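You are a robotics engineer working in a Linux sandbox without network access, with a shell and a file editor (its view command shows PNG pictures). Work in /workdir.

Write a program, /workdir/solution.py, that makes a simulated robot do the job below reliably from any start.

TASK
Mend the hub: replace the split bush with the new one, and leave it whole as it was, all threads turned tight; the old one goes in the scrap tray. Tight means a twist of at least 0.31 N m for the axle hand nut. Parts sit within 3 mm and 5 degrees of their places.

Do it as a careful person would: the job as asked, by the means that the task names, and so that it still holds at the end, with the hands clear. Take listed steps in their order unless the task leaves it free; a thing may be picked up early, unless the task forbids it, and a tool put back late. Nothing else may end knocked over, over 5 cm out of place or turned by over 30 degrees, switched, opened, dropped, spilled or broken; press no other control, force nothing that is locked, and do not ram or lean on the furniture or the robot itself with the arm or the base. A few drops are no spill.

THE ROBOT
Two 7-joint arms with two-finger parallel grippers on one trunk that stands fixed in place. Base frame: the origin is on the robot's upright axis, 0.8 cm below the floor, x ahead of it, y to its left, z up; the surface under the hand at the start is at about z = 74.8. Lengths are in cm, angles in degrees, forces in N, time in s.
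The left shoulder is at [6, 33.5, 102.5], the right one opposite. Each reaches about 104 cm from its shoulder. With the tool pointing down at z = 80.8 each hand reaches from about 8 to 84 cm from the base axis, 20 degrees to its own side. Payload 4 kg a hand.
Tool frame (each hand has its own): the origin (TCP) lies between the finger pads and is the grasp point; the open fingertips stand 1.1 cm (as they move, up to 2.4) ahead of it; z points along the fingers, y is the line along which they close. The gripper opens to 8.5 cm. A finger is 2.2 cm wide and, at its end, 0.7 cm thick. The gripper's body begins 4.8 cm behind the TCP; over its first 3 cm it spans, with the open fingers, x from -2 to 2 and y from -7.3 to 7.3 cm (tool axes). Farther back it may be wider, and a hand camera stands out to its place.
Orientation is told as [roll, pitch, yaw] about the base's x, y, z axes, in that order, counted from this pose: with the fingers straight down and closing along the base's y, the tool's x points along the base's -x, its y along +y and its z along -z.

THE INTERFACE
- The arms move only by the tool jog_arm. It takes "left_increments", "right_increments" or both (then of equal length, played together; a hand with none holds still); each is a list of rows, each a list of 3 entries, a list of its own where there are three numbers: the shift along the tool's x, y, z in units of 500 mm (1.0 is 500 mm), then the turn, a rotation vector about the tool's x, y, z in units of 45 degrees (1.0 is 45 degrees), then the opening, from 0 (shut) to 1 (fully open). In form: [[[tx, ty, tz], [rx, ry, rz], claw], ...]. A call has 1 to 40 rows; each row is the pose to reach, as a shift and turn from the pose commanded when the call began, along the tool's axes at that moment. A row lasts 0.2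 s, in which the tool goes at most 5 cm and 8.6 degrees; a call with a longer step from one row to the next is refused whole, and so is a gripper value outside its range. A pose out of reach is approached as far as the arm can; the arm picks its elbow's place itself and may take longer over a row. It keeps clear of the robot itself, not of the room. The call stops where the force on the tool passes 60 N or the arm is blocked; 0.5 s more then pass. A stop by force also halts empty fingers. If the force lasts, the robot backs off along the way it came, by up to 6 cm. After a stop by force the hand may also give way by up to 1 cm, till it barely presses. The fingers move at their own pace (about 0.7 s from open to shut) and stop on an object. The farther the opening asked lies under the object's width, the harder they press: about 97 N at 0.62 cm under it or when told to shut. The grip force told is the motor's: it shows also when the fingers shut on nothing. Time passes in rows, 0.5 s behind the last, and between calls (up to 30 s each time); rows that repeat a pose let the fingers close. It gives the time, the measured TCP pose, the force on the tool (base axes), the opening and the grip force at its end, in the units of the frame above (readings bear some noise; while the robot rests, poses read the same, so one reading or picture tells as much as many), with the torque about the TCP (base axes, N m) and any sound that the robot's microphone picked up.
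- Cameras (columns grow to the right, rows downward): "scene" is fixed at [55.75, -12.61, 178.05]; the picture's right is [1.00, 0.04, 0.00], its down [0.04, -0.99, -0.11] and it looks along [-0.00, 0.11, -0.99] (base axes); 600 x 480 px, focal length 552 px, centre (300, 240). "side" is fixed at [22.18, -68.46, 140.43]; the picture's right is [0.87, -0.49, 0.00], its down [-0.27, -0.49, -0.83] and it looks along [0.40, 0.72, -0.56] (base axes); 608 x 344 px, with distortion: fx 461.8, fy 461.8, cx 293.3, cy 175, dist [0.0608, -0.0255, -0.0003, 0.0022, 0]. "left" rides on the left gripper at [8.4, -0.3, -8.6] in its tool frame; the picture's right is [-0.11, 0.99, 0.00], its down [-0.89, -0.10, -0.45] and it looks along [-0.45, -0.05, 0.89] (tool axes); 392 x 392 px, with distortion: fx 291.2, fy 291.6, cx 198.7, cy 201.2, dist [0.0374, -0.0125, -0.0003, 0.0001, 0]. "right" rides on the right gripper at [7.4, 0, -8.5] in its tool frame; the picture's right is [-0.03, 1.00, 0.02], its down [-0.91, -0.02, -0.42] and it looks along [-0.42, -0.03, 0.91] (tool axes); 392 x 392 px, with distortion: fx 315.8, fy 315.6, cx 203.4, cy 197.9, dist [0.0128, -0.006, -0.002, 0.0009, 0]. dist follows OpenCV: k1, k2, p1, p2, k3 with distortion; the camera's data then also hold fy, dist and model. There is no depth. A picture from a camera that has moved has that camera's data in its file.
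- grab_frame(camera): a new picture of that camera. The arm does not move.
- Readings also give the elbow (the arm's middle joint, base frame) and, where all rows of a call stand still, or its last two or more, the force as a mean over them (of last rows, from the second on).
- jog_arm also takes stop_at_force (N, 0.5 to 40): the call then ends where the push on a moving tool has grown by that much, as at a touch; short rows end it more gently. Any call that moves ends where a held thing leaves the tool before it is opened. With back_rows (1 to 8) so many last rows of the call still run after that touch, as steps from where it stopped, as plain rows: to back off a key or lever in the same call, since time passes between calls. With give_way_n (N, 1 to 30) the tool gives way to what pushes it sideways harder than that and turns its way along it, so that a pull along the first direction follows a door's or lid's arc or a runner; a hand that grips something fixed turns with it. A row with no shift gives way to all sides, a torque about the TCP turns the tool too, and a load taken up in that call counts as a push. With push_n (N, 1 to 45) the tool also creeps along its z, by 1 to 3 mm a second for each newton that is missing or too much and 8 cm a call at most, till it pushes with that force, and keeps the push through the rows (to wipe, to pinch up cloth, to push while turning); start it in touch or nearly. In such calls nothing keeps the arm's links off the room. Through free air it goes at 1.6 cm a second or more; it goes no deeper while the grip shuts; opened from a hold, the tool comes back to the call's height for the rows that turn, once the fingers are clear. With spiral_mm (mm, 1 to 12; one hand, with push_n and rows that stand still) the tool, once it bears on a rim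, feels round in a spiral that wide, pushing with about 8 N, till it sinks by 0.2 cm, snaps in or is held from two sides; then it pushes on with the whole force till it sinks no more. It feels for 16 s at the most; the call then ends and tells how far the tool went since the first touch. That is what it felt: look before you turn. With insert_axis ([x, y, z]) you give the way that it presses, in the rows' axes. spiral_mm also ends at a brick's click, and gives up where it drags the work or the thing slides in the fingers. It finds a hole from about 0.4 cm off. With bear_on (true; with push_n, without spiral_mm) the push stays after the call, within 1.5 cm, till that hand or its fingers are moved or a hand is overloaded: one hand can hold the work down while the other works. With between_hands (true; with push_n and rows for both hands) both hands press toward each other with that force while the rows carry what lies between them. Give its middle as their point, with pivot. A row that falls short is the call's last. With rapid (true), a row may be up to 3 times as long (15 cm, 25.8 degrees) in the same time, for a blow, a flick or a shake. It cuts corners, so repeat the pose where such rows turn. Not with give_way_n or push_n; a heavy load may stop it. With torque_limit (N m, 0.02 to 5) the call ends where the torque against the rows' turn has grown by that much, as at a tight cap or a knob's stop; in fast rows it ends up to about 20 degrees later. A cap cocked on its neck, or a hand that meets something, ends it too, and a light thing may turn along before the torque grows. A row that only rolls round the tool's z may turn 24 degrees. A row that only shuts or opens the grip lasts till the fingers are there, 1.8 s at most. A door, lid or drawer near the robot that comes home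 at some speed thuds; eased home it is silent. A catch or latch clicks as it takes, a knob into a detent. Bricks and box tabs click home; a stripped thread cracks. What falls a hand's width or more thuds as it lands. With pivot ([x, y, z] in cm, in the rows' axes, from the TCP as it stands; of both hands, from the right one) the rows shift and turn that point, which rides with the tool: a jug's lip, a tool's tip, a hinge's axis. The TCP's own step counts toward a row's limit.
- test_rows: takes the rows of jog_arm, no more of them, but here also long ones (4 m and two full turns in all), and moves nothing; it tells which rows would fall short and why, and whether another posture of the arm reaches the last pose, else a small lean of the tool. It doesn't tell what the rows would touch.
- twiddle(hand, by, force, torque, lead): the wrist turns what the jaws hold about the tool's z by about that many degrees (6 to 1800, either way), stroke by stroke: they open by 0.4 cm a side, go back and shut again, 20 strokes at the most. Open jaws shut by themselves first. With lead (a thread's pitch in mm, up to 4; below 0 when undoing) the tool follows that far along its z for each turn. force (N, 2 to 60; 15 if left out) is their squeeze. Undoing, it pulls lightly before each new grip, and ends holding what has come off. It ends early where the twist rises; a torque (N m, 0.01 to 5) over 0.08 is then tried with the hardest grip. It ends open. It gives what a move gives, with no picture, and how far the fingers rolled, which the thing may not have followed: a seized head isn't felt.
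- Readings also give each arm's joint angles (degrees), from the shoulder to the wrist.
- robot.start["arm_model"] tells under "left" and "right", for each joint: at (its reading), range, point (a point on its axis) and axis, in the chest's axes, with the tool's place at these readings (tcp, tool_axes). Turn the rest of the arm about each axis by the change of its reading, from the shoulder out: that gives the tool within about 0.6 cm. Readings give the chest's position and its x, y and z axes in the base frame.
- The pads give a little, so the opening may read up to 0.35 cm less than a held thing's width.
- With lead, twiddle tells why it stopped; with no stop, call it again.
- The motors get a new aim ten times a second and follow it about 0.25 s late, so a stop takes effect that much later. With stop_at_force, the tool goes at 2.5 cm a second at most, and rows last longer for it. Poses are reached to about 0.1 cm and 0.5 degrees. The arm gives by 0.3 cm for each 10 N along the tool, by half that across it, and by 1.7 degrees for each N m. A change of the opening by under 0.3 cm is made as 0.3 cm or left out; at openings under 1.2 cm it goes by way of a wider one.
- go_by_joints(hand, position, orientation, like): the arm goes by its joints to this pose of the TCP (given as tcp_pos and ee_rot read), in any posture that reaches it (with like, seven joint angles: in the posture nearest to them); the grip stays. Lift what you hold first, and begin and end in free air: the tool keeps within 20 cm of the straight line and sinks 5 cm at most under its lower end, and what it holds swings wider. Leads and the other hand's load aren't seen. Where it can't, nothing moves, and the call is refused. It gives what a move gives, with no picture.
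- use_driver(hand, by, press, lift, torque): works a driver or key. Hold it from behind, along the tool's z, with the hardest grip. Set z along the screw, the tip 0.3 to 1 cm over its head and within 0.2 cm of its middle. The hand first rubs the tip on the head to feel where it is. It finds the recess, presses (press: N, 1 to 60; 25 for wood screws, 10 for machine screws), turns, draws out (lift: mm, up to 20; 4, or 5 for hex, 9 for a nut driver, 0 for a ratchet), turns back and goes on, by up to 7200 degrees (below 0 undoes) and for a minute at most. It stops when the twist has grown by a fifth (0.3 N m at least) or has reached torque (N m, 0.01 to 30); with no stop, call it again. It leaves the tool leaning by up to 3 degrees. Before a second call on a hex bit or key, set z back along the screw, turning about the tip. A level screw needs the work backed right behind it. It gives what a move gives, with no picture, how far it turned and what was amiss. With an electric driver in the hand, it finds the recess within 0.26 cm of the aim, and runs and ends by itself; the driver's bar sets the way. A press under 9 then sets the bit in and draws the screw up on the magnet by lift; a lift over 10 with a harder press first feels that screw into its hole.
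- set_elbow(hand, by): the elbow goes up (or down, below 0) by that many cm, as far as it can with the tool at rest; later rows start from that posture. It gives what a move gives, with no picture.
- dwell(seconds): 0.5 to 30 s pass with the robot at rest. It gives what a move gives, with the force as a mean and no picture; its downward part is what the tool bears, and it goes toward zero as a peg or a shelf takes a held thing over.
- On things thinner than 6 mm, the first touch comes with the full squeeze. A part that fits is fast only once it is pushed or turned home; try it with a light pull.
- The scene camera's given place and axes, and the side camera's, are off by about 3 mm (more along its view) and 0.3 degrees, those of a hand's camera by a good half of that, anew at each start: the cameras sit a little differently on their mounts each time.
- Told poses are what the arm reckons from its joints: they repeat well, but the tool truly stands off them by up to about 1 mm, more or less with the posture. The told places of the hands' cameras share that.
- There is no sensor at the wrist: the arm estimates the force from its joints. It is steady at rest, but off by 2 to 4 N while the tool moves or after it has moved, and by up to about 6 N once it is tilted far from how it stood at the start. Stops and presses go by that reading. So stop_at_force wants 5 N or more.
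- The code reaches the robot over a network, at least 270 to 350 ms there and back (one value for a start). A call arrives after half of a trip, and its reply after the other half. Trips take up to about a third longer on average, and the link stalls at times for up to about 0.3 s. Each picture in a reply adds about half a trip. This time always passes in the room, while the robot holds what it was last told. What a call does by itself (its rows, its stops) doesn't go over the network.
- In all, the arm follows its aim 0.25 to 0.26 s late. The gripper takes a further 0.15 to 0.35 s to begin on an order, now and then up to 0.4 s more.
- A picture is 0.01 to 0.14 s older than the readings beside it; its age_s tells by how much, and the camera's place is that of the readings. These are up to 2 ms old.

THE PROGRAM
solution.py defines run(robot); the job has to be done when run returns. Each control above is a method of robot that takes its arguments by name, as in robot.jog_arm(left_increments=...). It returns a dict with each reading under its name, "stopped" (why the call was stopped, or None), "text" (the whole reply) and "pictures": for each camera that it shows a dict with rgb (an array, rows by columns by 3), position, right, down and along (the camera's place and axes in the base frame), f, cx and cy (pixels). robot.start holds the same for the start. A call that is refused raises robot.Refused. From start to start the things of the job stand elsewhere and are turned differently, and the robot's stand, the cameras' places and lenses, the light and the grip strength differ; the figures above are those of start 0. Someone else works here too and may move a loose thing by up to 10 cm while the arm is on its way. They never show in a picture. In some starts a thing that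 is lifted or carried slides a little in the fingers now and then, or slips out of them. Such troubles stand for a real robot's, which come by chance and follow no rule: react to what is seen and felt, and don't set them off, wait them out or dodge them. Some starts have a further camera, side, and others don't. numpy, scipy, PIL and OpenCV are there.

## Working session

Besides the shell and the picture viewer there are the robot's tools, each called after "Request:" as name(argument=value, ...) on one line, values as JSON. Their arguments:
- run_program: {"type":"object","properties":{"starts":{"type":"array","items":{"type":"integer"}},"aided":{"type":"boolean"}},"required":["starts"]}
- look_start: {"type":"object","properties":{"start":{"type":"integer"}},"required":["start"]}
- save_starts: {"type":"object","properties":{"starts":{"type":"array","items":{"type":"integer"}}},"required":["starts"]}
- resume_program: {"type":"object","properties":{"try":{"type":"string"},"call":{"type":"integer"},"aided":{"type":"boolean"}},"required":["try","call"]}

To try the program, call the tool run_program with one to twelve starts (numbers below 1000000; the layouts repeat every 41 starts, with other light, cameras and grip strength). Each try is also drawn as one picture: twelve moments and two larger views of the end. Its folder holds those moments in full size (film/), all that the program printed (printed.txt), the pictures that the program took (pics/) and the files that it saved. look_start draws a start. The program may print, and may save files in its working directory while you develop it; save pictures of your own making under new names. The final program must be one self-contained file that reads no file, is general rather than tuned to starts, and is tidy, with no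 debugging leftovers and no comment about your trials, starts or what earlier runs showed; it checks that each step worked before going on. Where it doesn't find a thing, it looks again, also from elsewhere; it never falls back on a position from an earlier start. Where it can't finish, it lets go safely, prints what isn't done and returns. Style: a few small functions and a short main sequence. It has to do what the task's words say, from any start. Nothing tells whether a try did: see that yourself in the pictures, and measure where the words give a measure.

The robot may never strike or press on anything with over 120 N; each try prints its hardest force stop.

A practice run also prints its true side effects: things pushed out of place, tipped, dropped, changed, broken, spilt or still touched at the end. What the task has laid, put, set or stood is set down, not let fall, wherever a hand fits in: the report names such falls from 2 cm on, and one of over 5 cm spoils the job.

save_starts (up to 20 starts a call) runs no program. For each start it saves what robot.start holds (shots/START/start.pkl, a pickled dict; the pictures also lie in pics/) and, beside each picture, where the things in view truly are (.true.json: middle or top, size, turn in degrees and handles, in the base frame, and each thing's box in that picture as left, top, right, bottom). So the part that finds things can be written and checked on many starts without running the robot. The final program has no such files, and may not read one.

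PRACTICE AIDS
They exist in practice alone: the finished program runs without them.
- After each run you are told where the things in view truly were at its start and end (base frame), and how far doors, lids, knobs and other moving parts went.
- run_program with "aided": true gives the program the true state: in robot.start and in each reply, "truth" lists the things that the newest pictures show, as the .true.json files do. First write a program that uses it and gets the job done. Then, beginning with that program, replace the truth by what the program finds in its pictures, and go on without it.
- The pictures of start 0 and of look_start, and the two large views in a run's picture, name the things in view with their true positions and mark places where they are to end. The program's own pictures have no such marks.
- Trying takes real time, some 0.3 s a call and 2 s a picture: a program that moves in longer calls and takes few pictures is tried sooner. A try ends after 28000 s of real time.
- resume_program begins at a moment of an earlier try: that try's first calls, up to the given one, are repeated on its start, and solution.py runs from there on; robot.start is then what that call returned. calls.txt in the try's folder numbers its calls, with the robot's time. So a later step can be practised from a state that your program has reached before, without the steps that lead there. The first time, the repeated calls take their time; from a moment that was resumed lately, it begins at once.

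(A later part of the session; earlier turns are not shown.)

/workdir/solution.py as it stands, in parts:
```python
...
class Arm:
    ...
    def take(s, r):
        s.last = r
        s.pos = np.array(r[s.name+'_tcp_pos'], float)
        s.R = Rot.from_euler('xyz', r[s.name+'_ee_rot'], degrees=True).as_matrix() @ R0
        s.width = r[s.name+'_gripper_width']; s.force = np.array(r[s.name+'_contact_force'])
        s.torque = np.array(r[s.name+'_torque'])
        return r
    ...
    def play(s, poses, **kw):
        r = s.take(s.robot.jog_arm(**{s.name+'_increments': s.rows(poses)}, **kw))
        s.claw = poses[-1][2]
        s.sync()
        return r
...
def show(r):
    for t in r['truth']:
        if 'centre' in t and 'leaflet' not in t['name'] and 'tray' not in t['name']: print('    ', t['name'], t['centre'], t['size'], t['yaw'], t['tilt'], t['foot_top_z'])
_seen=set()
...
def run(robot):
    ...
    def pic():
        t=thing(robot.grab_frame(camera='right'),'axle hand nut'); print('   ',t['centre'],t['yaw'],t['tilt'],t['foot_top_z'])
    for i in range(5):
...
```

```bash
cd /workdir; cat > /tmp/b.py <<'E'
import pickle,json,numpy as np,cv2
def project(p,P):
    d=np.asarray(P)-p['position']; z=d@p['along']; x=d@p['right']/z; y=d@p['down']/z
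    k1,k2,p1,p2,k3=p.get('dist',np.zeros(5)); r2=x*x+y*y; g=1+k1*r2+k2*r2**2
    return np.stack([p['f']*(x*g+2*p1*x*y+p2*(r2+2*x*x))+p['cx'],p.get('fy',p['f'])*(y*g+p1*(r2+2*y*y)+2*p2*x*y)+p['cy']],-1)
ims=[]
X,Y=np.meshgrid(np.arange(110,10,-.5),np.arange(75,-75,-.5),indexing='ij')
for i in range(40):
    s=pickle.load(open(f'shots/{i}/start.pkl','rb')); p=s['pictures']['scene']
    uv=project(p,np.dstack([X,Y,X*0+74])).astype(np.float32)
    im=cv2.remap(p['rgb'][...,::-1].copy(),uv[...,0],uv[...,1],cv2.INTER_LINEAR)
    for sy in (33.5,-33.5): cv2.circle(im,(int((75-sy)*2),(110-6)*2),142,(255,255,255),1)
    cv2.putText(im,str(i),(3,15),0,.5,(255,255,255))
    ims.append(im)
    from scipy.spatial.transform import Rotation as Rot
    o=[]
    for h in ('left','right'):
        q=s['pictures'][h]; R=Rot.from_euler('xyz',s[h+'_ee_rot'],degrees=True).as_matrix()@np.diag([-1,1,-1])
        o.append(f"{(R.T@(q['position']-s[h+'_tcp_pos'])).round(1)} {(R.T@q['along']).round(2)} f{q['f']:.0f} rot{s[h+'_ee_rot']} j7 {s[h+'_joint angles'][6]}")
    if i<14: print(i,*o)
cv2.imwrite('pics/a.png',np.vstack([np.hstack(ims[r*5:r*5+5]) for r in range(8)]))
E
python3 /tmp/b.py
```

```text
0 [ 8.3 -0.4 -8.6] [-0.45 -0.05  0.89] f291 rot[-0.1, 0.0, 0.0] j7 151.9 [ 7.4 -0.  -8.4] [-0.42 -0.03  0.91] f316 rot[0.1, 0.1, 0.1] j7 146.3
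1 [ 7.3 -0.6 -8.4] [-0.45  0.06  0.89] f311 rot[0.0, 0.0, -0.1] j7 -149.0 [ 7.7 -0.  -8.5] [-0.47 -0.05  0.88] f315 rot[-0.1, 0.1, 0.0] j7 138.0
2 [ 8.1 -0.4 -8.3] [-0.47 -0.06  0.88] f322 rot[-0.1, 0.0, -0.1] j7 145.0 [ 7.4 -0.1 -8.1] [-0.37  0.06  0.93] f311 rot[0.0, 0.1, 0.1] j7 141.4
3 [ 8.1 -0.6 -8.5] [-0.44 -0.01  0.9 ] f314 rot[0.0, -0.1, 0.1] j7 145.6 [ 8.4 -0.3 -8.5] [-0.39  0.03  0.92] f271 rot[0.0, 0.0, 0.0] j7 151.0
4 [ 7.5 -0.4 -8.3] [-0.43  0.05  0.9 ] f284 rot[0.0, 0.0, 0.0] j7 -140.4 [ 8.1  0.4 -8.4] [-0.47 -0.01  0.88] f311 rot[0.0, 0.0, 0.0] j7 135.3
5 [ 7.8 -0.4 -8.5] [-0.39  0.    0.92] f294 rot[-0.1, 0.1, 0.1] j7 147.7 [ 8.1  0.4 -8. ] [-0.5  -0.02  0.86] f322 rot[0.1, -0.1, 0.0] j7 147.2
6 [ 7.9  0.1 -8.5] [-0.36 -0.04  0.93] f312 rot[0.0, 0.0, 0.1] j7 141.9 [ 7.5  0.5 -8.5] [-0.4   0.03  0.92] f306 rot[-0.1, 0.0, -0.1] j7 143.0
7 [ 7.6  0.5 -8.6] [-0.48 -0.07  0.88] f285 rot[0.0, 0.0, 0.0] j7 138.4 [ 8.4 -0.4 -8.7] [-0.46  0.02  0.89] f278 rot[0.0, 0.0, 0.0] j7 148.0
8 [ 8.2 -0.1 -8.7] [-0.46 -0.02  0.89] f284 rot[0.0, 0.1, 0.0] j7 141.3 [ 8.1 -0.4 -8.6] [-0.37  0.01  0.93] f302 rot[0.0, -0.1, 0.0] j7 -146.2
9 [ 8.  -0.6 -8.7] [-0.49 -0.01  0.87] f288 rot[0.0, 0.0, -0.1] j7 140.5 [ 7.9 -0.2 -8.2] [-0.46  0.02  0.89] f327 rot[0.0, 0.0, 0.0] j7 141.7
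10 [ 8.1  0.3 -8.4] [-0.45 -0.05  0.89] f281 rot[0.0, 0.0, -0.1] j7 -154.9 [ 8.2 -0.4 -8.5] [-0.38  0.04  0.92] f345 rot[0.1, 0.0, 0.0] j7 141.5
11 [ 7.8 -0.3 -8.3] [-0.5   0.02  0.87] f318 rot[0.0, 0.0, 0.0] j7 140.1 [ 7.7 -0.1 -8.5] [-0.49 -0.03  0.87] f331 rot[0.0, 0.0, 0.1] j7 -148.7
12 [ 7.5 -0.  -8.2] [-0.49 -0.03  0.87] f283 rot[0.0, -0.1, 0.1] j7 158.3 [ 7.8  0.2 -8.1] [-0.47 -0.06  0.88] f288 rot[0.0, 0.0, 0.0] j7 142.9
13 [ 8.   0.5 -8.7] [-0.46 -0.04  0.89] f314 rot[-0.2, -0.1, 0.2] j7 143.5 [ 7.4 -0.5 -8. ] [-0.46  0.03  0.89] f271 rot[0.0, 0.0, 0.0] j7 142.6
```

View /workdir/pics/a.png

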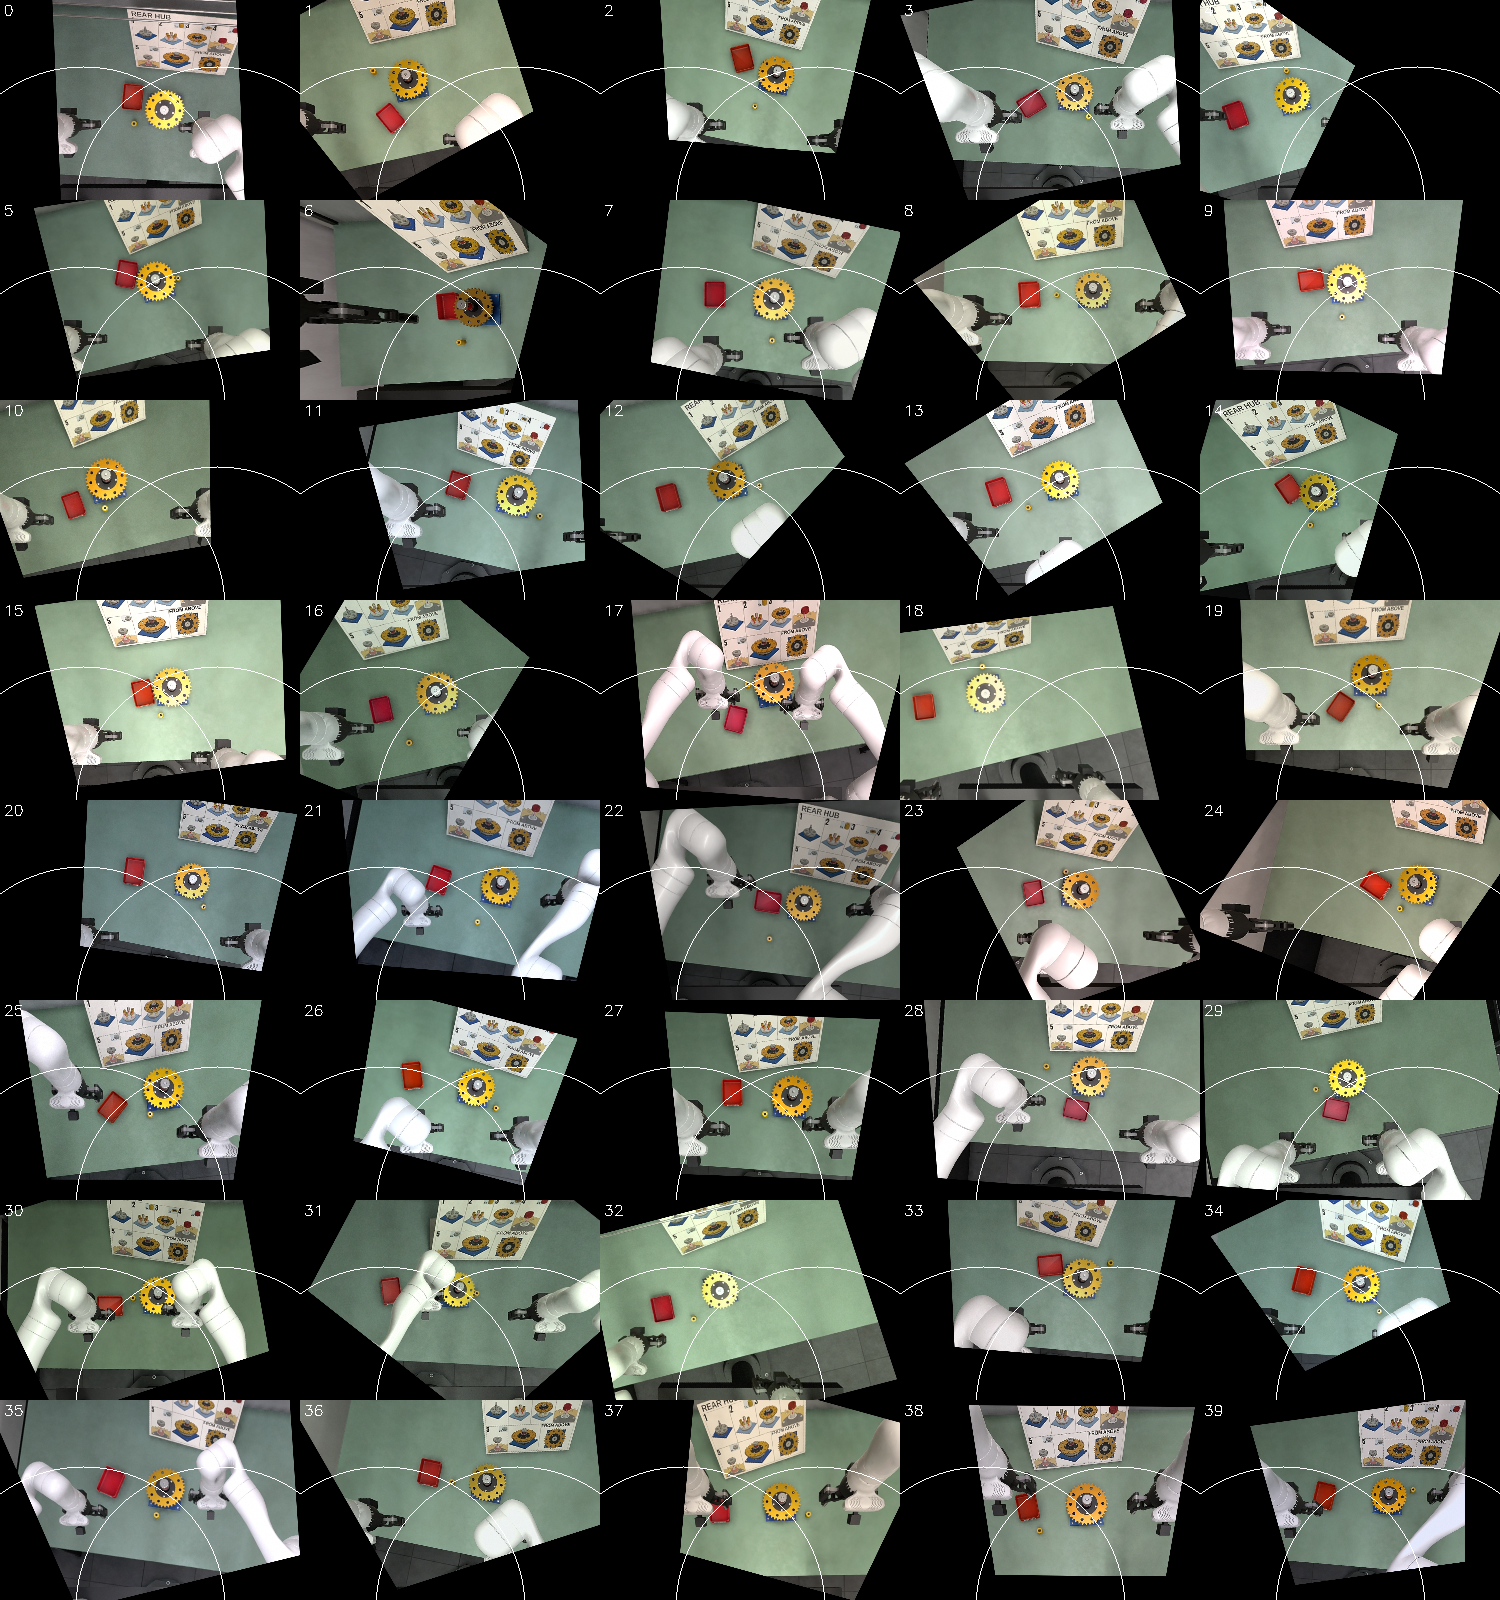

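```bash
cd /workdir; cat > dev/logwrap.py <<'E'


# ---- development wrapper ----
import pickle as _pk, traceback as _tb, time as _time
_inner_run = run
class _Log:
    def __init__(s, robot):
        s._r = robot; s.start = robot.start; s.Refused = robot.Refused; s.log = []; s._keep('start', {}, robot.start)
    def _keep(s, name, kw, r):
        import inspect
        q = dict(r); q['pictures'] = {c: dict(p, rgb=cv2.imencode('.png', p['rgb'])[1]) for c, p in r.get('pictures', {}).items()}
        st = [f.function for f in inspect.stack(0)[2:12]]
        st = st[:st.index('run')] if 'run' in st else st
        s.log.append((name, {k: (v if 'increments' not in k else (len(v), v[-1])) for k, v in kw.items()}, q, st[::-1]))
    def __getattr__(s, name):
        f = getattr(s._r, name)
        def g(**kw):
            r = f(**kw); s._keep(name, kw, r); return r
        return g
def run(robot):
    w = _Log(robot); t0 = _time.process_time()
    try: _inner_run(w)
    finally:
        _pk.dump(w.log, open('log.pkl', 'wb')); print('cpu', round(_time.process_time()-t0))
E
cat > dev/aided.py <<'E'
import numpy as np, cv2
from scipy.spatial.transform import Rotation as Rot
DOWN = np.diag([-1.0, 1.0, -1.0]); UP=np.array([0,0,1.]); REACH=73.0; WRIST=30.95
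norm=np.linalg.norm
def turn(v): return Rot.from_rotvec(v, degrees=True).as_matrix()
def wrap(a, period=360): return (a+period/2) % period-period/2
def bearing(v): return np.degrees(np.arctan2(v[1], v[0]))
def split(R):
    axis=np.cross(UP,R[:,2]); lean=axis/max(norm(axis),1e-9)*np.degrees(np.arctan2(norm(axis),R[2,2]))
    return bearing((turn(-lean)@R)[:,0]), lean
class Arm:
    def __init__(s, robot, name):
        s.robot, s.name, s.claw = robot, name, 1.0
        s.shoulder=np.array(robot.start['chest position'])+robot.start['arm_model'][name]['point'][1]
        s.read(robot.start)
    def read(s, r):
        s.last=r; s.pos=np.array(r[s.name+'_tcp_pos']); s.rot=Rot.from_euler('xyz', r[s.name+'_ee_rot'], degrees=True).as_matrix()
        s.width=r[s.name+'_gripper_width']; s.force=np.array(r[s.name+'_contact_force'])
        yaw,s.lean=split(s.rot); mid=bearing(s.pos+WRIST*s.rot[:,2]-r[s.name+'_elbow'])+180
        s.yaw=mid+wrap(yaw-mid)
        return r
    def middle(s,p): return bearing(p-s.shoulder)+180
    def within_reach(s,p,R):
        side=np.cross(p-s.shoulder,UP); side/=norm(side)
        for a in np.arange(0,60,.1):
            Q=turn(side*a)@R
            if norm(p+WRIST*Q[:,2]-s.shoulder)<REACH: break
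        return Q
    def jog(s,poses,**kw):
        A=s.rot@DOWN
        rows=[[(A.T@(p-s.pos)/50).tolist(),(Rot.from_matrix(A.T@R@DOWN).as_rotvec(degrees=True)/45).tolist(),s.claw] for p,R in poses]
        return s.read(s.robot.jog_arm(**{s.name+'_increments':rows},**kw))
    def move(s,p,yaw=None,lean=np.zeros(3),step=3,**kw):
        p=np.array(p,float); yaw=s.yaw if yaw is None else s.middle(p)+wrap(yaw-s.middle(p))
        _,lean=split(s.within_reach(p,turn(lean)))
        n=int(max(1,np.ceil(norm(p-s.pos)/step),np.ceil((abs(yaw-s.yaw)+norm(lean-s.lean))/7)))
        poses=[(s.pos+(p-s.pos)*k,turn(s.lean+(lean-s.lean)*k)@turn(UP*(s.yaw+(yaw-s.yaw)*k))) for k in np.arange(1,n+1)/n]
        poses.append(poses[-1])
        for i in range(0,len(poses),40):
            r=s.jog(poses[i:i+40],**kw)
            if r['stopped']: break
        if not kw and (r['stopped'] or norm(s.pos-p)>.35): print('  off',r['t'],(s.pos-p).round(2),r['stopped'])
        return r
    def grip(s,w):
        s.claw=min(1,w/8.5); return s.jog([(s.pos,s.rot)]*3)
    def pic(s): return s.robot.grab_frame(camera=s.name)
    def travel(s,p,yaw=None):
        z=max(s.safe,p[2])
        if s.pos[2]<s.safe-.5: s.move([*s.pos[:2],s.safe])
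        s.move([p[0],p[1],z],s.middle(p) if yaw is None else yaw)
        if p[2]<z: s.move(p)
def run(robot):
    K={}
    def note(r):
        for t in r['truth']:
            if 'centre' not in t: continue
            if t['name']=='bush' and 'hub' in K and norm(np.array(t['centre'][:2])-K['hub'][:2])<5: continue
            K[t['name']]=t
    def at(n): return np.array([*K[n]['centre'][:2],K[n]['foot_top_z'][0]])
    note(robot.start); K['hub']=at('axle hand nut')
    arms=[Arm(robot,n) for n in ('left','right')]
    for a in arms: a.move(a.shoulder+[32,np.sign(a.shoulder[1])*22,3],a.middle(a.shoulder+[32,np.sign(a.shoulder[1])*22,3])+np.sign(a.yaw-a.middle(a.pos))*90)
    note(robot.grab_frame(camera='scene'))
    table=at('bush')[2]; hub=at('axle hand nut'); hub[2]=table; sc=K['pinned sprocket']['size'][0]/18.1; hyaw=K['pinned sprocket']['yaw']
    a=min(arms,key=lambda a:norm(a.shoulder-hub)); a.safe=table+12*sc+6.3
    m=a.middle(hub); out=turn(UP*(m-180))[:,0]
    a.travel(hub+UP*27-out*4,m); a.pic()
    for tw in (-120,120,0): a.move(hub+UP*18,m+tw); a.pic()
    obs=[(hub,11),(at('scrap tray'),8),(at('bush'),3)]
    def spot(r):
        best=None
        for x in range(40,75):
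            for y in range(-70,70):
                p=np.array([x,y,table]); d=norm((p-a.shoulder)[:2]); fw=(p-hub)@turn(UP*(hyaw+90))[:,0]
                if 38<d<66 and -22+r<fw<12-r and all(norm(p-o)>r+q+3 for o,q in obs) and (best is None or norm(p-hub)<norm(best-hub)): best=p
        obs.append((best,r)); return best
    def take(p,yaw,w):
        a.travel(np.array([p[0],p[1],a.safe]),yaw); a.grip(w); note(a.pic()); a.move(p+UP,step=2); a.move(p); a.grip(0); note(a.pic())
        a.move(p+UP*2,step=.4); a.move([p[0],p[1],a.safe],step=1.5); note(a.pic())
    def put(p,yaw,w,above=2.5):
        a.travel(np.array([p[0],p[1],a.safe]),yaw); note(a.pic()); a.move(p+UP*above); a.move(p+UP*above); note(a.pic())
        a.move(p-UP*.6,step=.25,stop_at_force=8); print(' put',round(a.pos[2]-p[2],2),a.width,end=';'); note(a.pic()); a.grip(w); a.move([p[0],p[1],a.safe]); note(a.pic())
    def find(n):
        for i in range(3):
            p=at(n); a.travel(p+UP*(9 if n!='pinned sprocket' else 14)); note(a.pic()); note(robot.grab_frame(camera='scene'))
            if norm(at(n)-p)<.5: break
            print(' moved',n,(at(n)-p).round(1))
        return at(n)
    S={n:spot(r) for n,r in (('pinned sprocket',10),('axle hand nut',3),('axle spacer',3))}
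    a.grip(6); a.move(hub+UP*(9.8*sc+2.5),step=1.5); a.pic()
    for i in range(6):
        r=a.read(robot.twiddle(hand=a.name,by=-1800,lead=-1.8,force=20))
        if r['stopped'] and 'come off' in r['stopped']: break
        a.move([hub[0],hub[1],a.pos[2]]); a.pic()
    a.claw=0; a.pic(); a.move([hub[0],hub[1],a.safe],step=1); a.pic()
    put(S['axle hand nut']+UP*2.4,None,6)
    take(hub+UP*(8.4*sc+2.55),m,5); put(S['axle spacer']+UP*2.55,None,5)
    take(hub+UP*(8.4*sc+.6),m,6.5); put(S['pinned sprocket']+UP*(4.6*sc+.6),None,7)
    a.travel(hub+UP*18,m); note(a.pic()); a.move(hub+UP*18,m+100); note(a.pic())
    seat=at('split bush'); y=bearing(hub-seat); y=m+np.clip(wrap(y-m),-155,155)
    take(seat+UP*(1.4*sc+2.5),y,3.8); note(robot.grab_frame(camera='scene'))
    put(at('scrap tray')+UP*(.4+1.4*sc+2.5),None,4)
    p=find('bush')
    if split(a.within_reach(p+UP*4,np.eye(3)))[1].any():
        take(p+UP*(1.4*sc+2.3),None,4.5); lean=split(a.within_reach(p+UP*4,np.eye(3)))[1]; q=spot(3)+UP*(1.4*sc+2.3); yy=a.yaw
        a.move([q[0],q[1],a.safe],yy,lean); a.move(q+UP*2,yy,lean); a.move(q-UP,yy,lean,step=.25,stop_at_force=7); a.grip(4.5); p=find('bush')
    take(p+UP*(1.4*sc+2.55),None,4.5); put(seat+UP*(1.4*sc+2.55),y,3.8)
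    p=find('pinned sprocket'); sy=K['pinned sprocket']['yaw']; p-=.08*turn(UP*sy)[:,0]; ym=a.middle(p)
    take(p+UP*(4.6*sc+.6),ym,6.5); put(hub+UP*(8.4*sc+.6),ym+hyaw-sy,6.5,7)
    take(find('axle spacer')+UP*2.55,None,5); put(hub+UP*(8.4*sc+2.55),m,5,4.5)
    take(find('axle hand nut')+UP*2.5,None,6); put(hub+UP*(10.85*sc+2.5),m,6)
    z=table+10.85*sc+2.3
    for i in range(6):
        a.move([hub[0],hub[1],z],step=1.5); a.pic()
        r=a.read(robot.twiddle(hand=a.name,by=1800,lead=1.8,force=20,torque=.6)); z-=r['fingers rolled']/360*.18
        if r['stopped']: print(r['stopped']); break
    a.pic(); a.move(hub+UP*20); a.pic(); a.move(hub+UP*30-out*15)
E
cat dev/aided.py dev/logwrap.py > solution.py
```

```text
(no output)
```

Request:
run_program(starts=[29,28,7,1,4,5], aided=true)

```text
start 29: the program ran to its end; ended at 719 s after 215 calls; force stops 0; side effects: none; picture: runs/009_start29/film.png
truly, at the start (base frame, cm): bush middle [64.8, 16.9, 75.4], turned 175.0 degrees; pinned sprocket middle [69.4, 1.4, 80.0], turned -79.0 degrees; axle spacer middle [69.4, 1.5, 82.9], turned -79.0 degrees; axle hand nut middle [69.4, 1.5, 84.6], turned 30.0 degrees; cush scrap top [54.9, 7.1, 74.5], turned -13.0 degrees; scrap tray middle [54.9, 7.1, 75.6], turned -13.0 degrees
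truly, at the end (base frame, cm): bush middle [71.3, -1.5, 79.4], turned 115.0 degrees; pinned sprocket middle [69.3, 1.6, 81.1], turned 136.0 degrees; axle spacer middle [68.9, 1.5, 84.0], turned -4.0 degrees; axle hand nut middle [69.4, 1.5, 85.5], turned 158.0 degrees; split bush middle [54.8, 7.2, 75.8], turned -81.0 degrees; cush scrap top [55.0, 7.0, 74.5], turned -13.0 degrees; scrap tray middle [55.0, 7.0, 75.6], turned -13.0 degrees
 put 0.23 4.05; put -0.07 3.08;  off 267.4 [-0.04  0.04 -0.44] None
 put -0.06 4.25; put 0.1 2.52; put 1.34 2.48; put 2.43 4.25; put 2.42 3.08; put 1.54 4.05;the twist at the wrist rose to the torque asked for
cpu 2

start 28: the program ran to its end; ended at 799 s after 249 calls; force stops 0; side effects: none; picture: runs/009_start28/film.png
truly, at the start (base frame, cm): bush middle [76.3, 2.2, 74.6], turned 24.0 degrees; pinned sprocket middle [70.4, -19.2, 79.6], turned -93.0 degrees; axle spacer middle [70.4, -19.1, 82.7], turned -93.0 degrees; axle hand nut middle [70.4, -19.1, 84.5], turned -146.0 degrees; cush scrap top [55.2, -12.6, 73.7], turned -13.0 degrees; scrap tray middle [55.2, -12.6, 74.7], turned -13.0 degrees
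truly, at the end (base frame, cm): bush middle [69.3, -15.0, 77.5], turned 139.0 degrees; pinned sprocket middle [70.4, -19.2, 79.6], turned -93.0 degrees; axle spacer middle [70.4, -19.1, 82.7], turned -95.0 degrees; axle hand nut middle [70.4, -19.1, 84.3], turned -9.0 degrees; split bush middle [55.1, -12.6, 75.0], turned -176.0 degrees; cush scrap top [55.2, -12.6, 73.7], turned -13.0 degrees; scrap tray middle [55.2, -12.6, 74.7], turned -13.0 degrees; rear hub leaflet middle [94.2, -21.0, 86.8], turned -91.0 degrees
  off 305.3 [ 0.07 -0.01 -0.89] stopped in row 6 (right hand): the held thing left the tool; the commanded pose is now the measured one
 put 0.0 0.0;  off 334.9 [ 0.03 -0.04 -1.94] None
  off 337.1 [-0.12  0.12  1.98] None
 put -0.31 4.25; put -0.02 4.32; put -0.02 2.69; moved bush [-24.4 -40.3 -15. ]
 put 0.08 2.58; put 0.0 4.32; put 0.07 3.16; put -0.21 4.22;the twist at the wrist rose to the torque asked for
cpu 3

start 7: the program crashed; ended at 34 s after 11 calls; force stops 0; side effects: none; picture: runs/009_start7/film.png
truly, at the start (base frame, cm): bush middle [40.2, -10.9, 76.3], turned -41.0 degrees; pinned sprocket middle [59.6, -11.6, 81.5], turned -97.0 degrees; axle spacer middle [59.6, -11.5, 84.7], turned -97.0 degrees; axle hand nut middle [59.6, -11.5, 86.5], turned -125.0 degrees; cush scrap top [62.7, 17.0, 75.3], turned -91.0 degrees
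truly, at the end (base frame, cm): bush middle [40.2, -10.9, 76.3], turned -41.0 degrees; pinned sprocket middle [59.6, -11.6, 81.5], turned -97.0 degrees; axle spacer middle [59.6, -11.5, 84.7], turned -97.0 degrees; axle hand nut middle [59.6, -11.5, 86.5], turned -125.0 degrees; cush scrap top [62.7, 17.0, 75.3], turned -91.0 degrees; rear hub leaflet middle [87.9, -25.0, 88.8], turned -110.0 degrees; scrap tray middle [62.7, 17.0, 76.3], turned -91.0 degrees
cpu 0
Traceback (most recent call last):
  File "solution.py", line 139, in run
    try: _inner_run(w)
         ~~~~~~~~~~^^^
  File "solution.py", line 69, in run
    obs=[(hub,11),(at('scrap tray'),8),(at('bush'),3)]
                   ~~^^^^^^^^^^^^^^
  File "solution.py", line 59, in at
    def at(n): return np.array([*K[n]['centre'][:2],K[n]['foot_top_z'][0]])
                                 ~^^^
KeyError: 'scrap tray'

start 1: the program ran to its end; ended at 706 s after 214 calls; force stops 0; side effects: none; picture: runs/009_start1/film.png
truly, at the start (base frame, cm): bush middle [73.8, 36.6, 76.2], turned 135.0 degrees; pinned sprocket middle [68.5, 18.8, 81.1], turned -77.0 degrees; axle spacer middle [68.5, 18.9, 84.2], turned -77.0 degrees; axle hand nut middle [68.5, 18.9, 85.8], turned -77.0 degrees; cush scrap top [50.9, 27.9, 75.3], turned -50.0 degrees; scrap tray middle [50.9, 27.9, 76.4], turned -50.0 degrees
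truly, at the end (base frame, cm): bush middle [66.3, 22.5, 79.1], turned -116.0 degrees; pinned sprocket middle [68.5, 18.8, 81.1], turned -76.0 degrees; axle spacer middle [68.5, 18.9, 84.2], turned -79.0 degrees; axle hand nut middle [68.5, 18.9, 85.8], turned 103.0 degrees; split bush middle [50.9, 27.9, 76.6], turned 155.0 degrees; cush scrap top [50.9, 27.9, 75.3], turned -50.0 degrees; scrap tray middle [50.9, 27.9, 76.4], turned -50.0 degrees
 put 0.3 4.12; put -0.02 3.19;  off 296.9 [-0.02  0.   -0.74] None
  off 299.2 [-0.03 -0.01  0.69] None
 put 0.72 4.24; put 0.1 2.64; put 1.13 2.64; put -0.01 4.24; put 0.04 3.19; put -0.2 4.12;  off 524.4 [-0.09  0.05 -0.42] None
the twist at the wrist rose to the torque asked for
cpu 2

start 4: the program ran to its end; ended at 785 s after 218 calls; force stops 0; side effects: none; picture: runs/009_start4/film.png
truly, at the start (base frame, cm): bush middle [74.4, 31.5, 74.8], turned -153.0 degrees; pinned sprocket middle [61.4, 28.1, 79.3], turned -75.0 degrees; axle spacer middle [61.4, 28.2, 82.1], turned -75.0 degrees; axle hand nut middle [61.4, 28.2, 83.7], turned -162.0 degrees; cush scrap top [52.7, 56.8, 73.9], turned -71.0 degrees; scrap tray middle [52.7, 56.8, 75.0], turned -71.0 degrees
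truly, at the end (base frame, cm): bush middle [61.2, 24.4, 77.4], turned 117.0 degrees; pinned sprocket middle [61.4, 28.1, 79.3], turned -75.0 degrees; axle spacer middle [61.4, 28.2, 82.1], turned -76.0 degrees; axle hand nut middle [61.4, 28.2, 83.5], turned 118.0 degrees; cush scrap top [52.8, 56.8, 73.9], turned -71.0 degrees; scrap tray middle [52.8, 56.8, 75.0], turned -71.0 degrees
 put 0.54 3.87; put 0.06 2.89; put 0.47 3.93; put -0.0 2.44; put 0.04 2.41; put 0.07 3.93; put 0.07 2.89; put 0.14 3.83;the twist at the wrist rose to the torque asked for
cpu 2

start 5: the program crashed; ended at 34 s after 11 calls; force stops 0; side effects: none; picture: runs/009_start5/film.png
truly, at the start (base frame, cm): bush middle [70.3, -13.2, 74.6], turned 132.0 degrees; pinned sprocket middle [67.9, -2.6, 79.5], turned -76.0 degrees; axle spacer middle [67.9, -2.5, 82.5], turned -76.0 degrees; axle hand nut middle [67.9, -2.5, 84.1], turned -76.0 degrees; cush scrap top [72.4, 12.4, 73.6], turned 80.0 degrees
truly, at the end (base frame, cm): bush middle [70.3, -13.2, 74.6], turned 132.0 degrees; pinned sprocket middle [67.9, -2.6, 79.5], turned -76.0 degrees; axle spacer middle [67.9, -2.5, 82.5], turned -76.0 degrees; axle hand nut middle [67.9, -2.5, 84.1], turned -76.0 degrees; cush scrap top [72.4, 12.4, 73.6], turned 80.0 degrees; scrap tray middle [72.4, 12.4, 74.7], turned 80.0 degrees; rear hub leaflet middle [98.7, -3.5, 85.7], turned -67.0 degrees
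cpu 0
Traceback (most recent call last):
  File "solution.py", line 139, in run
    try: _inner_run(w)
         ~~~~~~~~~~^^^
  File "solution.py", line 69, in run
    obs=[(hub,11),(at('scrap tray'),8),(at('bush'),3)]
                   ~~^^^^^^^^^^^^^^
  File "solution.py", line 59, in at
    def at(n): return np.array([*K[n]['centre'][:2],K[n]['foot_top_z'][0]])
                                 ~^^^
KeyError: 'scrap tray'
```

```bash
cd /workdir; ls runs/009_start29; cat > dev/lg.py <<'E'
import pickle,sys,numpy as np,cv2,glob
from scipy.spatial.transform import Rotation as Rot
def load(d):
    if not d.startswith('runs'): d='runs/'+d
    L=pickle.load(open(glob.glob(d+'/**/log.pkl',recursive=True)[0],'rb'))
    for n,kw,r,st in L:
        for p in r['pictures'].values(): p['rgb']=cv2.imdecode(p['rgb'],1)
    return L
def hand(L):
    for n,kw,r,st in L:
        if kw.get('camera') in('left','right'): return kw['camera']
if __name__=='__main__':
    L=load(sys.argv[1]); h=hand(L)
    if len(sys.argv)>2:
        for i in range(int(sys.argv[2]),min(len(L),int(sys.argv[3]))):
            n,kw,r,st=L[i]
            if h+'_tcp_pos' not in r: print(i,n,r.get('text','')[:200]); continue
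            ex=[l for l in r['text'].split('\n') if not l.startswith(('left','right','chest','t:','stopped'))]
            print(i,r['t'],'>'.join(x for x in st if x not in('call','jog','<listcomp>'))[-40:],n[:4],*[f'{k}={v}' for k,v in kw.items() if 'incr' not in k and k!='hand'],*([] if n=='grab_frame' else [r[h+'_tcp_pos'],r[h+'_ee_rot'],'F',r[h+'_contact_force'],'w',r[h+'_gripper_width'],(r['stopped'] or '')[:80],*ex]))
    else:
        for i,(n,kw,r,st) in enumerate(L):
            if n=='grab_frame' and r[h+'_finger_force']>20:
                R=Rot.from_euler('xyz',r[h+'_ee_rot'],degrees=True).as_matrix()
                c=[(np.linalg.norm(np.array(t['centre'])-r[h+'_tcp_pos']+2.2*R[:,2]),k) for k,t in enumerate(r['truth']) if 'centre' in t]
                if not c: continue
                t=r['truth'][min(c)[1]]
                print(i,t['name'][-6:],(R.T@(np.array(t['centre'])-r[h+'_tcp_pos'])).round(2),'tilt',t['tilt'],'w',r[h+'_gripper_width'],'z',r[h+'_tcp_pos'][2],end=' | ' if i%2 else '\n')
E
python3 dev/lg.py 009_start29; echo; python3 dev/lg.py 009_start1 | grep -a 'bush\|rocket'
```

```text
calls.txt
film
film.png
log.pkl
pics
printed.txt
solution.py
Traceback (most recent call last):
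  File "/workdir/dev/lg.py", line 22, in <module>
    if n=='grab_frame' and r[h+'_finger_force']>20:
                           ~^^^^^^^^^^^^^^^^^^^
KeyError: 'left_finger_force'
Traceback (most recent call last):
  File "/workdir/dev/lg.py", line 22, in <module>
    if n=='grab_frame' and r[h+'_finger_force']>20:
                           ~^^^^^^^^^^^^^^^^^^^
KeyError: 'left_finger_force'
```

```bash
cd /workdir; python3 - <<'E'
s=open('dev/lg.py').read()
s=s.replace("    for n,kw,r,st in L:\n        for p in r['pictures'].values(): p['rgb']=cv2.imdecode(p['rgb'],1)\n","    last={}\n    for n,kw,r,st in L:\n        for p in r['pictures'].values(): p['rgb']=cv2.imdecode(p['rgb'],1)\n        for k,v in last.items():\n            if k.startswith(('left_','right_')) or k=='t': r.setdefault(k,v)\n        last=r\n")
open('dev/lg.py','w').write(s)
E
python3 dev/lg.py 009_start29; echo; python3 dev/lg.py 009_start1 | grep -a 'bush\|rocket'
```

```text
22 nd nut [-0.12  0.06 -1.75] tilt 0 w 4.05 z 87.75
24 nd nut [-0.11 -0.   -1.78] tilt 1 w 4.05 z 91.98
26 nd nut [-0.08  0.01 -1.77] tilt 1 w 4.05 z 91.97
29 nd nut [-0.09 -0.01 -1.75] tilt 0 w 4.05 z 79.05 | 31 nd nut [-0.05 -0.05 -1.83] tilt 0 w 4.05 z 76.73 | 41 spacer [-0.02 -0.01 -1.84] tilt 0 w 3.08 z 84.74 | 44 spacer [-0.01 -0.01 -1.68] tilt 2 w 3.08 z 91.98
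46 spacer [-0.01 -0.03 -1.78] tilt 1 w 3.08 z 91.98
49 spacer [-0.04  0.   -1.8 ] tilt 0 w 3.08 z 79.1 | 51 spacer [-0.08 -0.06 -1.78] tilt 0 w 3.08 z 76.58 | 61 rocket [-0.09  0.05 -2.77] tilt 0 w 4.25 z 82.77 | 64 rocket [-0.04 -0.03 -2.73] tilt 2 w 4.25 z 92.13
66 rocket [-0.05  0.09 -2.72] tilt 0 w 4.25 z 91.92
69 rocket [-0.14  0.03 -2.7 ] tilt 0 w 4.25 z 81.6 | 71 rocket [-0.15  0.1  -2.79] tilt 0 w 4.25 z 79.09 | 85 t bush [ 0.26 -0.1  -2.55] tilt 0 w 2.52 z 80.66 | 88 t bush [ 0.3  -0.09 -2.61] tilt 4 w 2.52 z 92.02
89 t bush [ 0.3  -0.09 -2.61] tilt 4 w 2.52 z 92.02 | 91 t bush [ 0.2   0.02 -2.57] tilt 4 w 2.52 z 91.97 | 94 t bush [ 0.22 -0.05 -2.62] tilt 5 w 2.52 z 80.82
96 t bush [ 0.23 -0.02 -2.65] tilt 4 w 2.52 z 78.45
111 bush [ 0.03 -0.05 -2.67] tilt 1 w 2.48 z 78.07 | 114 bush [ 0.1  -0.07 -2.72] tilt 1 w 2.48 z 92.02
116 bush [ 0.03 -0.01 -2.52] tilt 9 w 2.48 z 91.89
119 bush [ 0.09 -0.01 -2.71] tilt 5 w 2.48 z 83.31 | 121 bush [ 0.06 -0.09 -2.65] tilt 5 w 2.48 z 82.04 | 136 rocket [-0.03  0.12 -2.89] tilt 0 w 4.25 z 79.19
139 rocket [-0.05  0.05 -2.76] tilt 0 w 4.25 z 91.96 | 141 rocket [-0.04  0.04 -2.82] tilt 2 w 4.25 z 92.02 | 144 rocket [ 0.01 -0.03 -2.87] tilt 1 w 4.25 z 89.67
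146 rocket [-0.07  0.05 -2.85] tilt 4 w 4.25 z 85.25
161 spacer [ 0.04 -0.03 -1.83] tilt 0 w 3.08 z 76.63 | 164 spacer [ 0.01 -0.07 -1.88] tilt 0 w 3.08 z 91.98
166 spacer [ 0.03  0.01 -1.87] tilt 2 w 3.08 z 92.07
169 spacer [-0.03 -0.04 -1.85] tilt 1 w 3.08 z 89.25 | 171 spacer [ 0.02 -0.06 -1.89] tilt 4 w 3.08 z 87.19 | 186 nd nut [ 0.09 -0.01 -1.78] tilt 0 w 4.05 z 76.68
189 nd nut [ 0.08 -0.1  -1.77] tilt 0 w 4.05 z 91.97 | 191 nd nut [ 0.14 -0.01 -1.71] tilt 1 w 4.05 z 92.01 | 194 nd nut [ 0.08 -0.1  -1.68] tilt 1 w 4.05 z 89.58
196 nd nut [ 0.12 -0.14 -1.73] tilt 4 w 4.05 z 88.63

49 spacer [ 0.02 -0.02 -1.78] tilt 0 w 3.19 z 79.98 | 51 spacer [-0.02 -0.02 -1.83] tilt 0 w 3.19 z 77.43 | 61 rocket [-0.01  0.09 -2.92] tilt 0 w 4.41 z 84.02 | 64 rocket [-0.13  0.08 -3.69] tilt 1 w 4.24 z 94.09
66 rocket [-0.1   0.08 -3.59] tilt 1 w 4.24 z 93.29
69 rocket [-0.08  0.07 -3.62] tilt 1 w 4.24 z 82.72 | 71 rocket [-0.11  0.1  -3.6 ] tilt 0 w 4.24 z 80.9 | 87 t bush [-0.05  0.03 -2.66] tilt 0 w 2.64 z 81.76 | 90 t bush [-0.06  0.01 -2.7 ] tilt 1 w 2.64 z 93.4
91 t bush [-0.06  0.01 -2.7 ] tilt 1 w 2.64 z 93.4 | 93 t bush [-0.    0.01 -2.66] tilt 0 w 2.64 z 93.36 | 96 t bush [ 0.01 -0.01 -2.72] tilt 0 w 2.64 z 81.82
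98 t bush [-0.01 -0.01 -2.72] tilt 0 w 2.64 z 79.32
113 bush [ 0.   -0.06 -2.65] tilt 0 w 2.64 z 78.85 | 116 bush [ 0.05 -0.08 -2.61] tilt 1 w 2.64 z 93.31
118 bush [ 0.04  0.09 -2.58] tilt 0 w 2.64 z 93.48
121 bush [ 0.01 -0.01 -2.65] tilt 0 w 2.64 z 84.25 | 123 bush [ 0.02  0.   -2.6 ] tilt 1 w 2.64 z 82.9 | 138 rocket [-0.02  0.02 -2.87] tilt 0 w 4.28 z 80.17
141 rocket [-0.08  0.12 -2.87] tilt 1 w 4.24 z 93.37 | 143 rocket [-0.06  0.05 -2.94] tilt 0 w 4.24 z 93.54 | 146 rocket [-0.01  0.04 -2.86] tilt 0 w 4.24 z 91.06
148 rocket [ 0.01  0.03 -2.93] tilt 0 w 4.24 z 84.03
```

```bash
cd /workdir; python3 dev/lg.py 009_start29 80 86; python3 dev/lg.py 009_start29 114 126; echo; python3 dev/lg.py 009_start1 59 65;  python3 dev/lg.py 009_start1 119 127; python3 dev/lg.py 009_start1 147 149; echo; python3 dev/lg.py 009_start28 39 56;  python3 dev/lg.py 009_start28 62 68; cat > /tmp/c.py <<'E'
import sys; sys.path.insert(0,'dev')
from lg import *
L=load(sys.argv[1]); last={}
for i,(n,kw,r,st) in enumerate(L):
    for t in r.get('truth',[]):
        if t['name'] in sys.argv[2:] and 'centre' in t:
            k=(tuple(t['centre']),t['tilt'])
            if not any(np.linalg.norm(np.array(k[0])-o[0])<.25 and abs(k[1]-o[1])<3 for o in last.setdefault(t['name'],[])): print(i,t['name'][-6:],t['centre'],t['tilt'],end='; '); last[t['name']].append(k)
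E
cp /tmp/c.py dev/track.py; python3 dev/track.py 009_start28 'axle spacer' bush
```

```text
80 316.3 take>grip jog_ [72.99, -0.23, 92.0] [0.2, 8.7, 154.8] F [-0.4, 0.0, 0.2] w 3.8 
81 316.3 take>pic grab camera=left
82 319.1 take>move jog_ [73.06, -0.19, 81.59] [-0.1, 5.2, 154.8] F [0.3, -0.4, 0.5] w 3.8 
83 320.4 take>move jog_ [73.0, -0.22, 80.66] [0.1, 4.7, 154.8] F [0.6, -0.2, -0.9] w 3.8 
84 322.4 take>grip jog_ [73.0, -0.21, 80.66] [0.1, 4.7, 154.8] F [0.6, 0.0, -0.5] w 2.52 
85 322.4 take>pic grab camera=left
114 365.5 take>pic grab camera=left
115 368.5 put>travel>move jog_ [72.97, -0.23, 91.89] [0.4, 9.2, 154.5] F [0.4, 0.3, -0.3] w 2.48 
116 368.5 put>pic grab camera=left
117 370.8 put>move jog_ [72.92, -0.17, 83.29] [0.1, 5.2, 154.5] F [1.1, -0.1, 0.4] w 2.48 
118 372.1 put>move jog_ [73.05, -0.23, 83.31] [0.1, 5.3, 154.5] F [0.7, -0.3, 0.1] w 2.48 
119 372.1 put>pic grab camera=left
120 375.2 put>move jog_ stop_at_force=8 [73.0, -0.2, 82.04] [0.1, 5.2, 154.5] F [0.8, 0.2, 1.2] w 2.48 stopped in row 8 (left hand): the force on the tool changed by as much as was as
121 375.2 put>pic grab camera=left
122 377.6 put>grip jog_ [73.0, -0.2, 82.04] [0.1, 5.3, 154.5] F [1.1, 0.0, 0.6] w 3.75 
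123 379.4 put>move jog_ [73.09, -0.23, 92.03] [0.1, 9.0, 154.5] F [0.5, -1.1, 0.0] w 3.75 
124 379.4 put>pic grab camera=left
125 383.6 find>travel>move jog_ [54.12, 28.88, 92.03] [-0.2, -0.2, 174.6] F [0.0, -1.3, -0.8] w 3.75 

59 292.0 take>move jog_ [68.47, 18.88, 84.04] [-0.1, -0.2, 166.9] F [-0.2, 0.0, 0.1] w 6.55 
60 294.1 take>grip jog_ [68.52, 18.89, 84.02] [0.1, -0.1, 166.8] F [0.2, 0.2, -0.3] w 4.41 
61 294.1 take>pic grab camera=left
62 296.9 take>move jog_ [68.48, 18.9, 85.3] [0.1, -0.2, 166.8] F [3.8, 1.2, -12.8] w 4.41 
63 299.2 take>move jog_ [68.47, 18.89, 94.09] [-0.3, 0.2, 167.0] F [-0.1, 1.2, -10.1] w 4.24 
64 299.2 take>pic grab camera=left
119 392.9 put>move jog_ [66.4, 22.49, 84.27] [0.0, -0.3, -59.9] F [0.7, 1.2, -1.0] w 2.64 
120 394.1 put>move jog_ [66.41, 22.5, 84.25] [0.1, 0.3, -59.8] F [-1.0, 1.4, -1.6] w 2.64 
121 394.1 put>pic grab camera=left
122 397.3 put>move jog_ stop_at_force=8 [66.39, 22.5, 82.9] [0.1, 0.3, -59.8] F [0.5, 1.2, -1.0] w 2.64 stopped in row 9 (left hand): the force on the tool changed by as much as was as
123 397.3 put>pic grab camera=left
124 399.9 put>grip jog_ [66.4, 22.5, 82.95] [0.1, 0.2, -59.8] F [0.6, 1.2, -0.8] w 3.8 
125 401.8 put>move jog_ [66.48, 22.51, 93.4] [-0.2, 0.1, -59.8] F [0.3, 1.3, -1.0] w 3.8 
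126 401.8 put>pic grab camera=left
147 441.8 put>move jog_ stop_at_force=8 [68.5, 18.94, 84.03] [0.2, 0.2, 175.5] F [0.8, 0.4, -6.5] w 4.24 stopped in row 32 (left hand): the force on the tool changed by as much as was a
148 441.8 put>pic grab camera=left

39 312.1 put>move jog_ [56.97, -29.98, 78.15] [0.2, -0.3, -176.2] F [1.1, 0.7, 0.5] w 0.0 
40 313.4 put>move jog_ [57.04, -30.0, 78.23] [0.2, -0.2, -176.2] F [1.5, 0.7, 0.4] w 0.0 
41 313.4 put>pic grab camera=right
42 317.4 put>move jog_ stop_at_force=8 [57.02, -30.0, 75.7] [-0.3, 0.2, -176.2] F [-0.9, -0.1, 1.7] w 0.0 stopped in row 13 (right hand): the force on the tool changed by as much as was 
43 317.4 put>pic grab camera=right
44 320.1 put>grip jog_ [57.06, -29.99, 75.63] [-0.3, 0.3, -176.2] F [-0.2, 0.3, 1.1] w 6.09 
45 322.3 put>move jog_ [56.99, -30.0, 92.08] [0.2, 0.0, -176.2] F [0.4, 0.4, 0.5] w 6.09 
46 322.3 put>pic grab camera=right
47 324.9 take>travel>move jog_ [70.35, -19.09, 91.88] [-0.1, -0.2, -167.9] F [0.4, -0.2, -0.1] w 6.09 
48 326.8 take>grip jog_ [70.34, -19.11, 91.91] [-0.1, -0.1, -167.9] F [0.4, -0.2, 0.0] w 5.07 
49 326.8 take>pic grab camera=right
50 329.1 take>move jog_ [70.43, -19.13, 85.56] [-0.1, -0.2, -167.9] F [0.8, -0.4, 0.1] w 5.07 
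51 330.3 take>move jog_ [70.44, -19.06, 84.52] [0.0, 0.3, -167.9] F [1.1, -0.2, 0.3] w 5.07 
52 332.4 take>grip jog_ [70.45, -19.14, 84.59] [0.1, 0.3, -168.0] F [0.3, -2.3, 0.6] w 4.28 
53 332.4 take>pic grab camera=right
54 334.9 take>move jog_ [70.43, -19.14, 84.59] [0.2, -0.7, -167.5] F [12.6, 0.2, -16.7] w 4.28 
55 337.1 take>move jog_ [70.28, -18.98, 93.98] [0.0, 0.7, -167.9] F [1.6, -0.2, -0.5] w 4.28 
62 347.9 put>move jog_ stop_at_force=8 [62.04, -0.02, 75.54] [0.0, 0.1, -149.5] F [-1.0, 0.3, 5.0] w 4.25 
63 347.9 put>pic grab camera=right
64 350.6 put>grip jog_ [62.05, -0.01, 75.54] [0.0, 0.1, -149.5] F [0.2, 0.9, 1.3] w 5.0 
65 352.8 put>move jog_ [62.1, 0.01, 91.71] [0.2, -0.3, -149.5] F [0.0, 0.5, -0.2] w 5.0 
66 352.8 put>pic grab camera=right
67 355.9 take>travel>move jog_ [70.44, -19.08, 91.94] [-0.2, -0.1, -167.4] F [0.0, 0.0, 0.0] w 5.0 
0 bush [76.3, 2.2, 74.6] 0; 0 spacer [70.4, -19.1, 82.7] 0; 74 spacer [70.5, -19.1, 84.7] 0; 75 spacer [70.6, -19.1, 92.3] 0; 77 spacer [68.1, -43.1, 92.0] 1; 79 spacer [68.2, -43.0, 81.3] 0; 82 spacer [68.1, -43.0, 78.8] 0; 89 bush [66.2, -18.9, 77.5] 0; 89 bush [68.9, -23.1, 77.5] 0; 89 bush [73.7, -21.8, 77.5] 0; 89 bush [74.0, -16.8, 77.5] 0; 126 bush [76.4, 2.2, 76.9] 1; 127 bush [76.5, 2.3, 89.7] 5; 129 bush [51.9, -37.9, 89.8] 1; 130 bush [52.0, -37.9, 76.8] 1; 131 bush [52.1, -38.0, 74.6] 0; 149 bush [52.1, -38.0, 76.5] 0; 150 bush [52.1, -38.0, 89.3] 0; 152 bush [69.3, -15.0, 89.3] 0; 154 bush [69.2, -14.9, 80.0] 0; 157 bush [69.3, -15.0, 77.5] 0; 174 spacer [68.0, -43.1, 80.7] 0; 177 spacer [70.3, -19.1, 92.0] 0; 179 spacer [70.4, -19.2, 89.6] 0; 200 spacer [70.4, -19.1, 90.0] 0; 204 spacer [70.4, -19.1, 87.1] 0; 
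```

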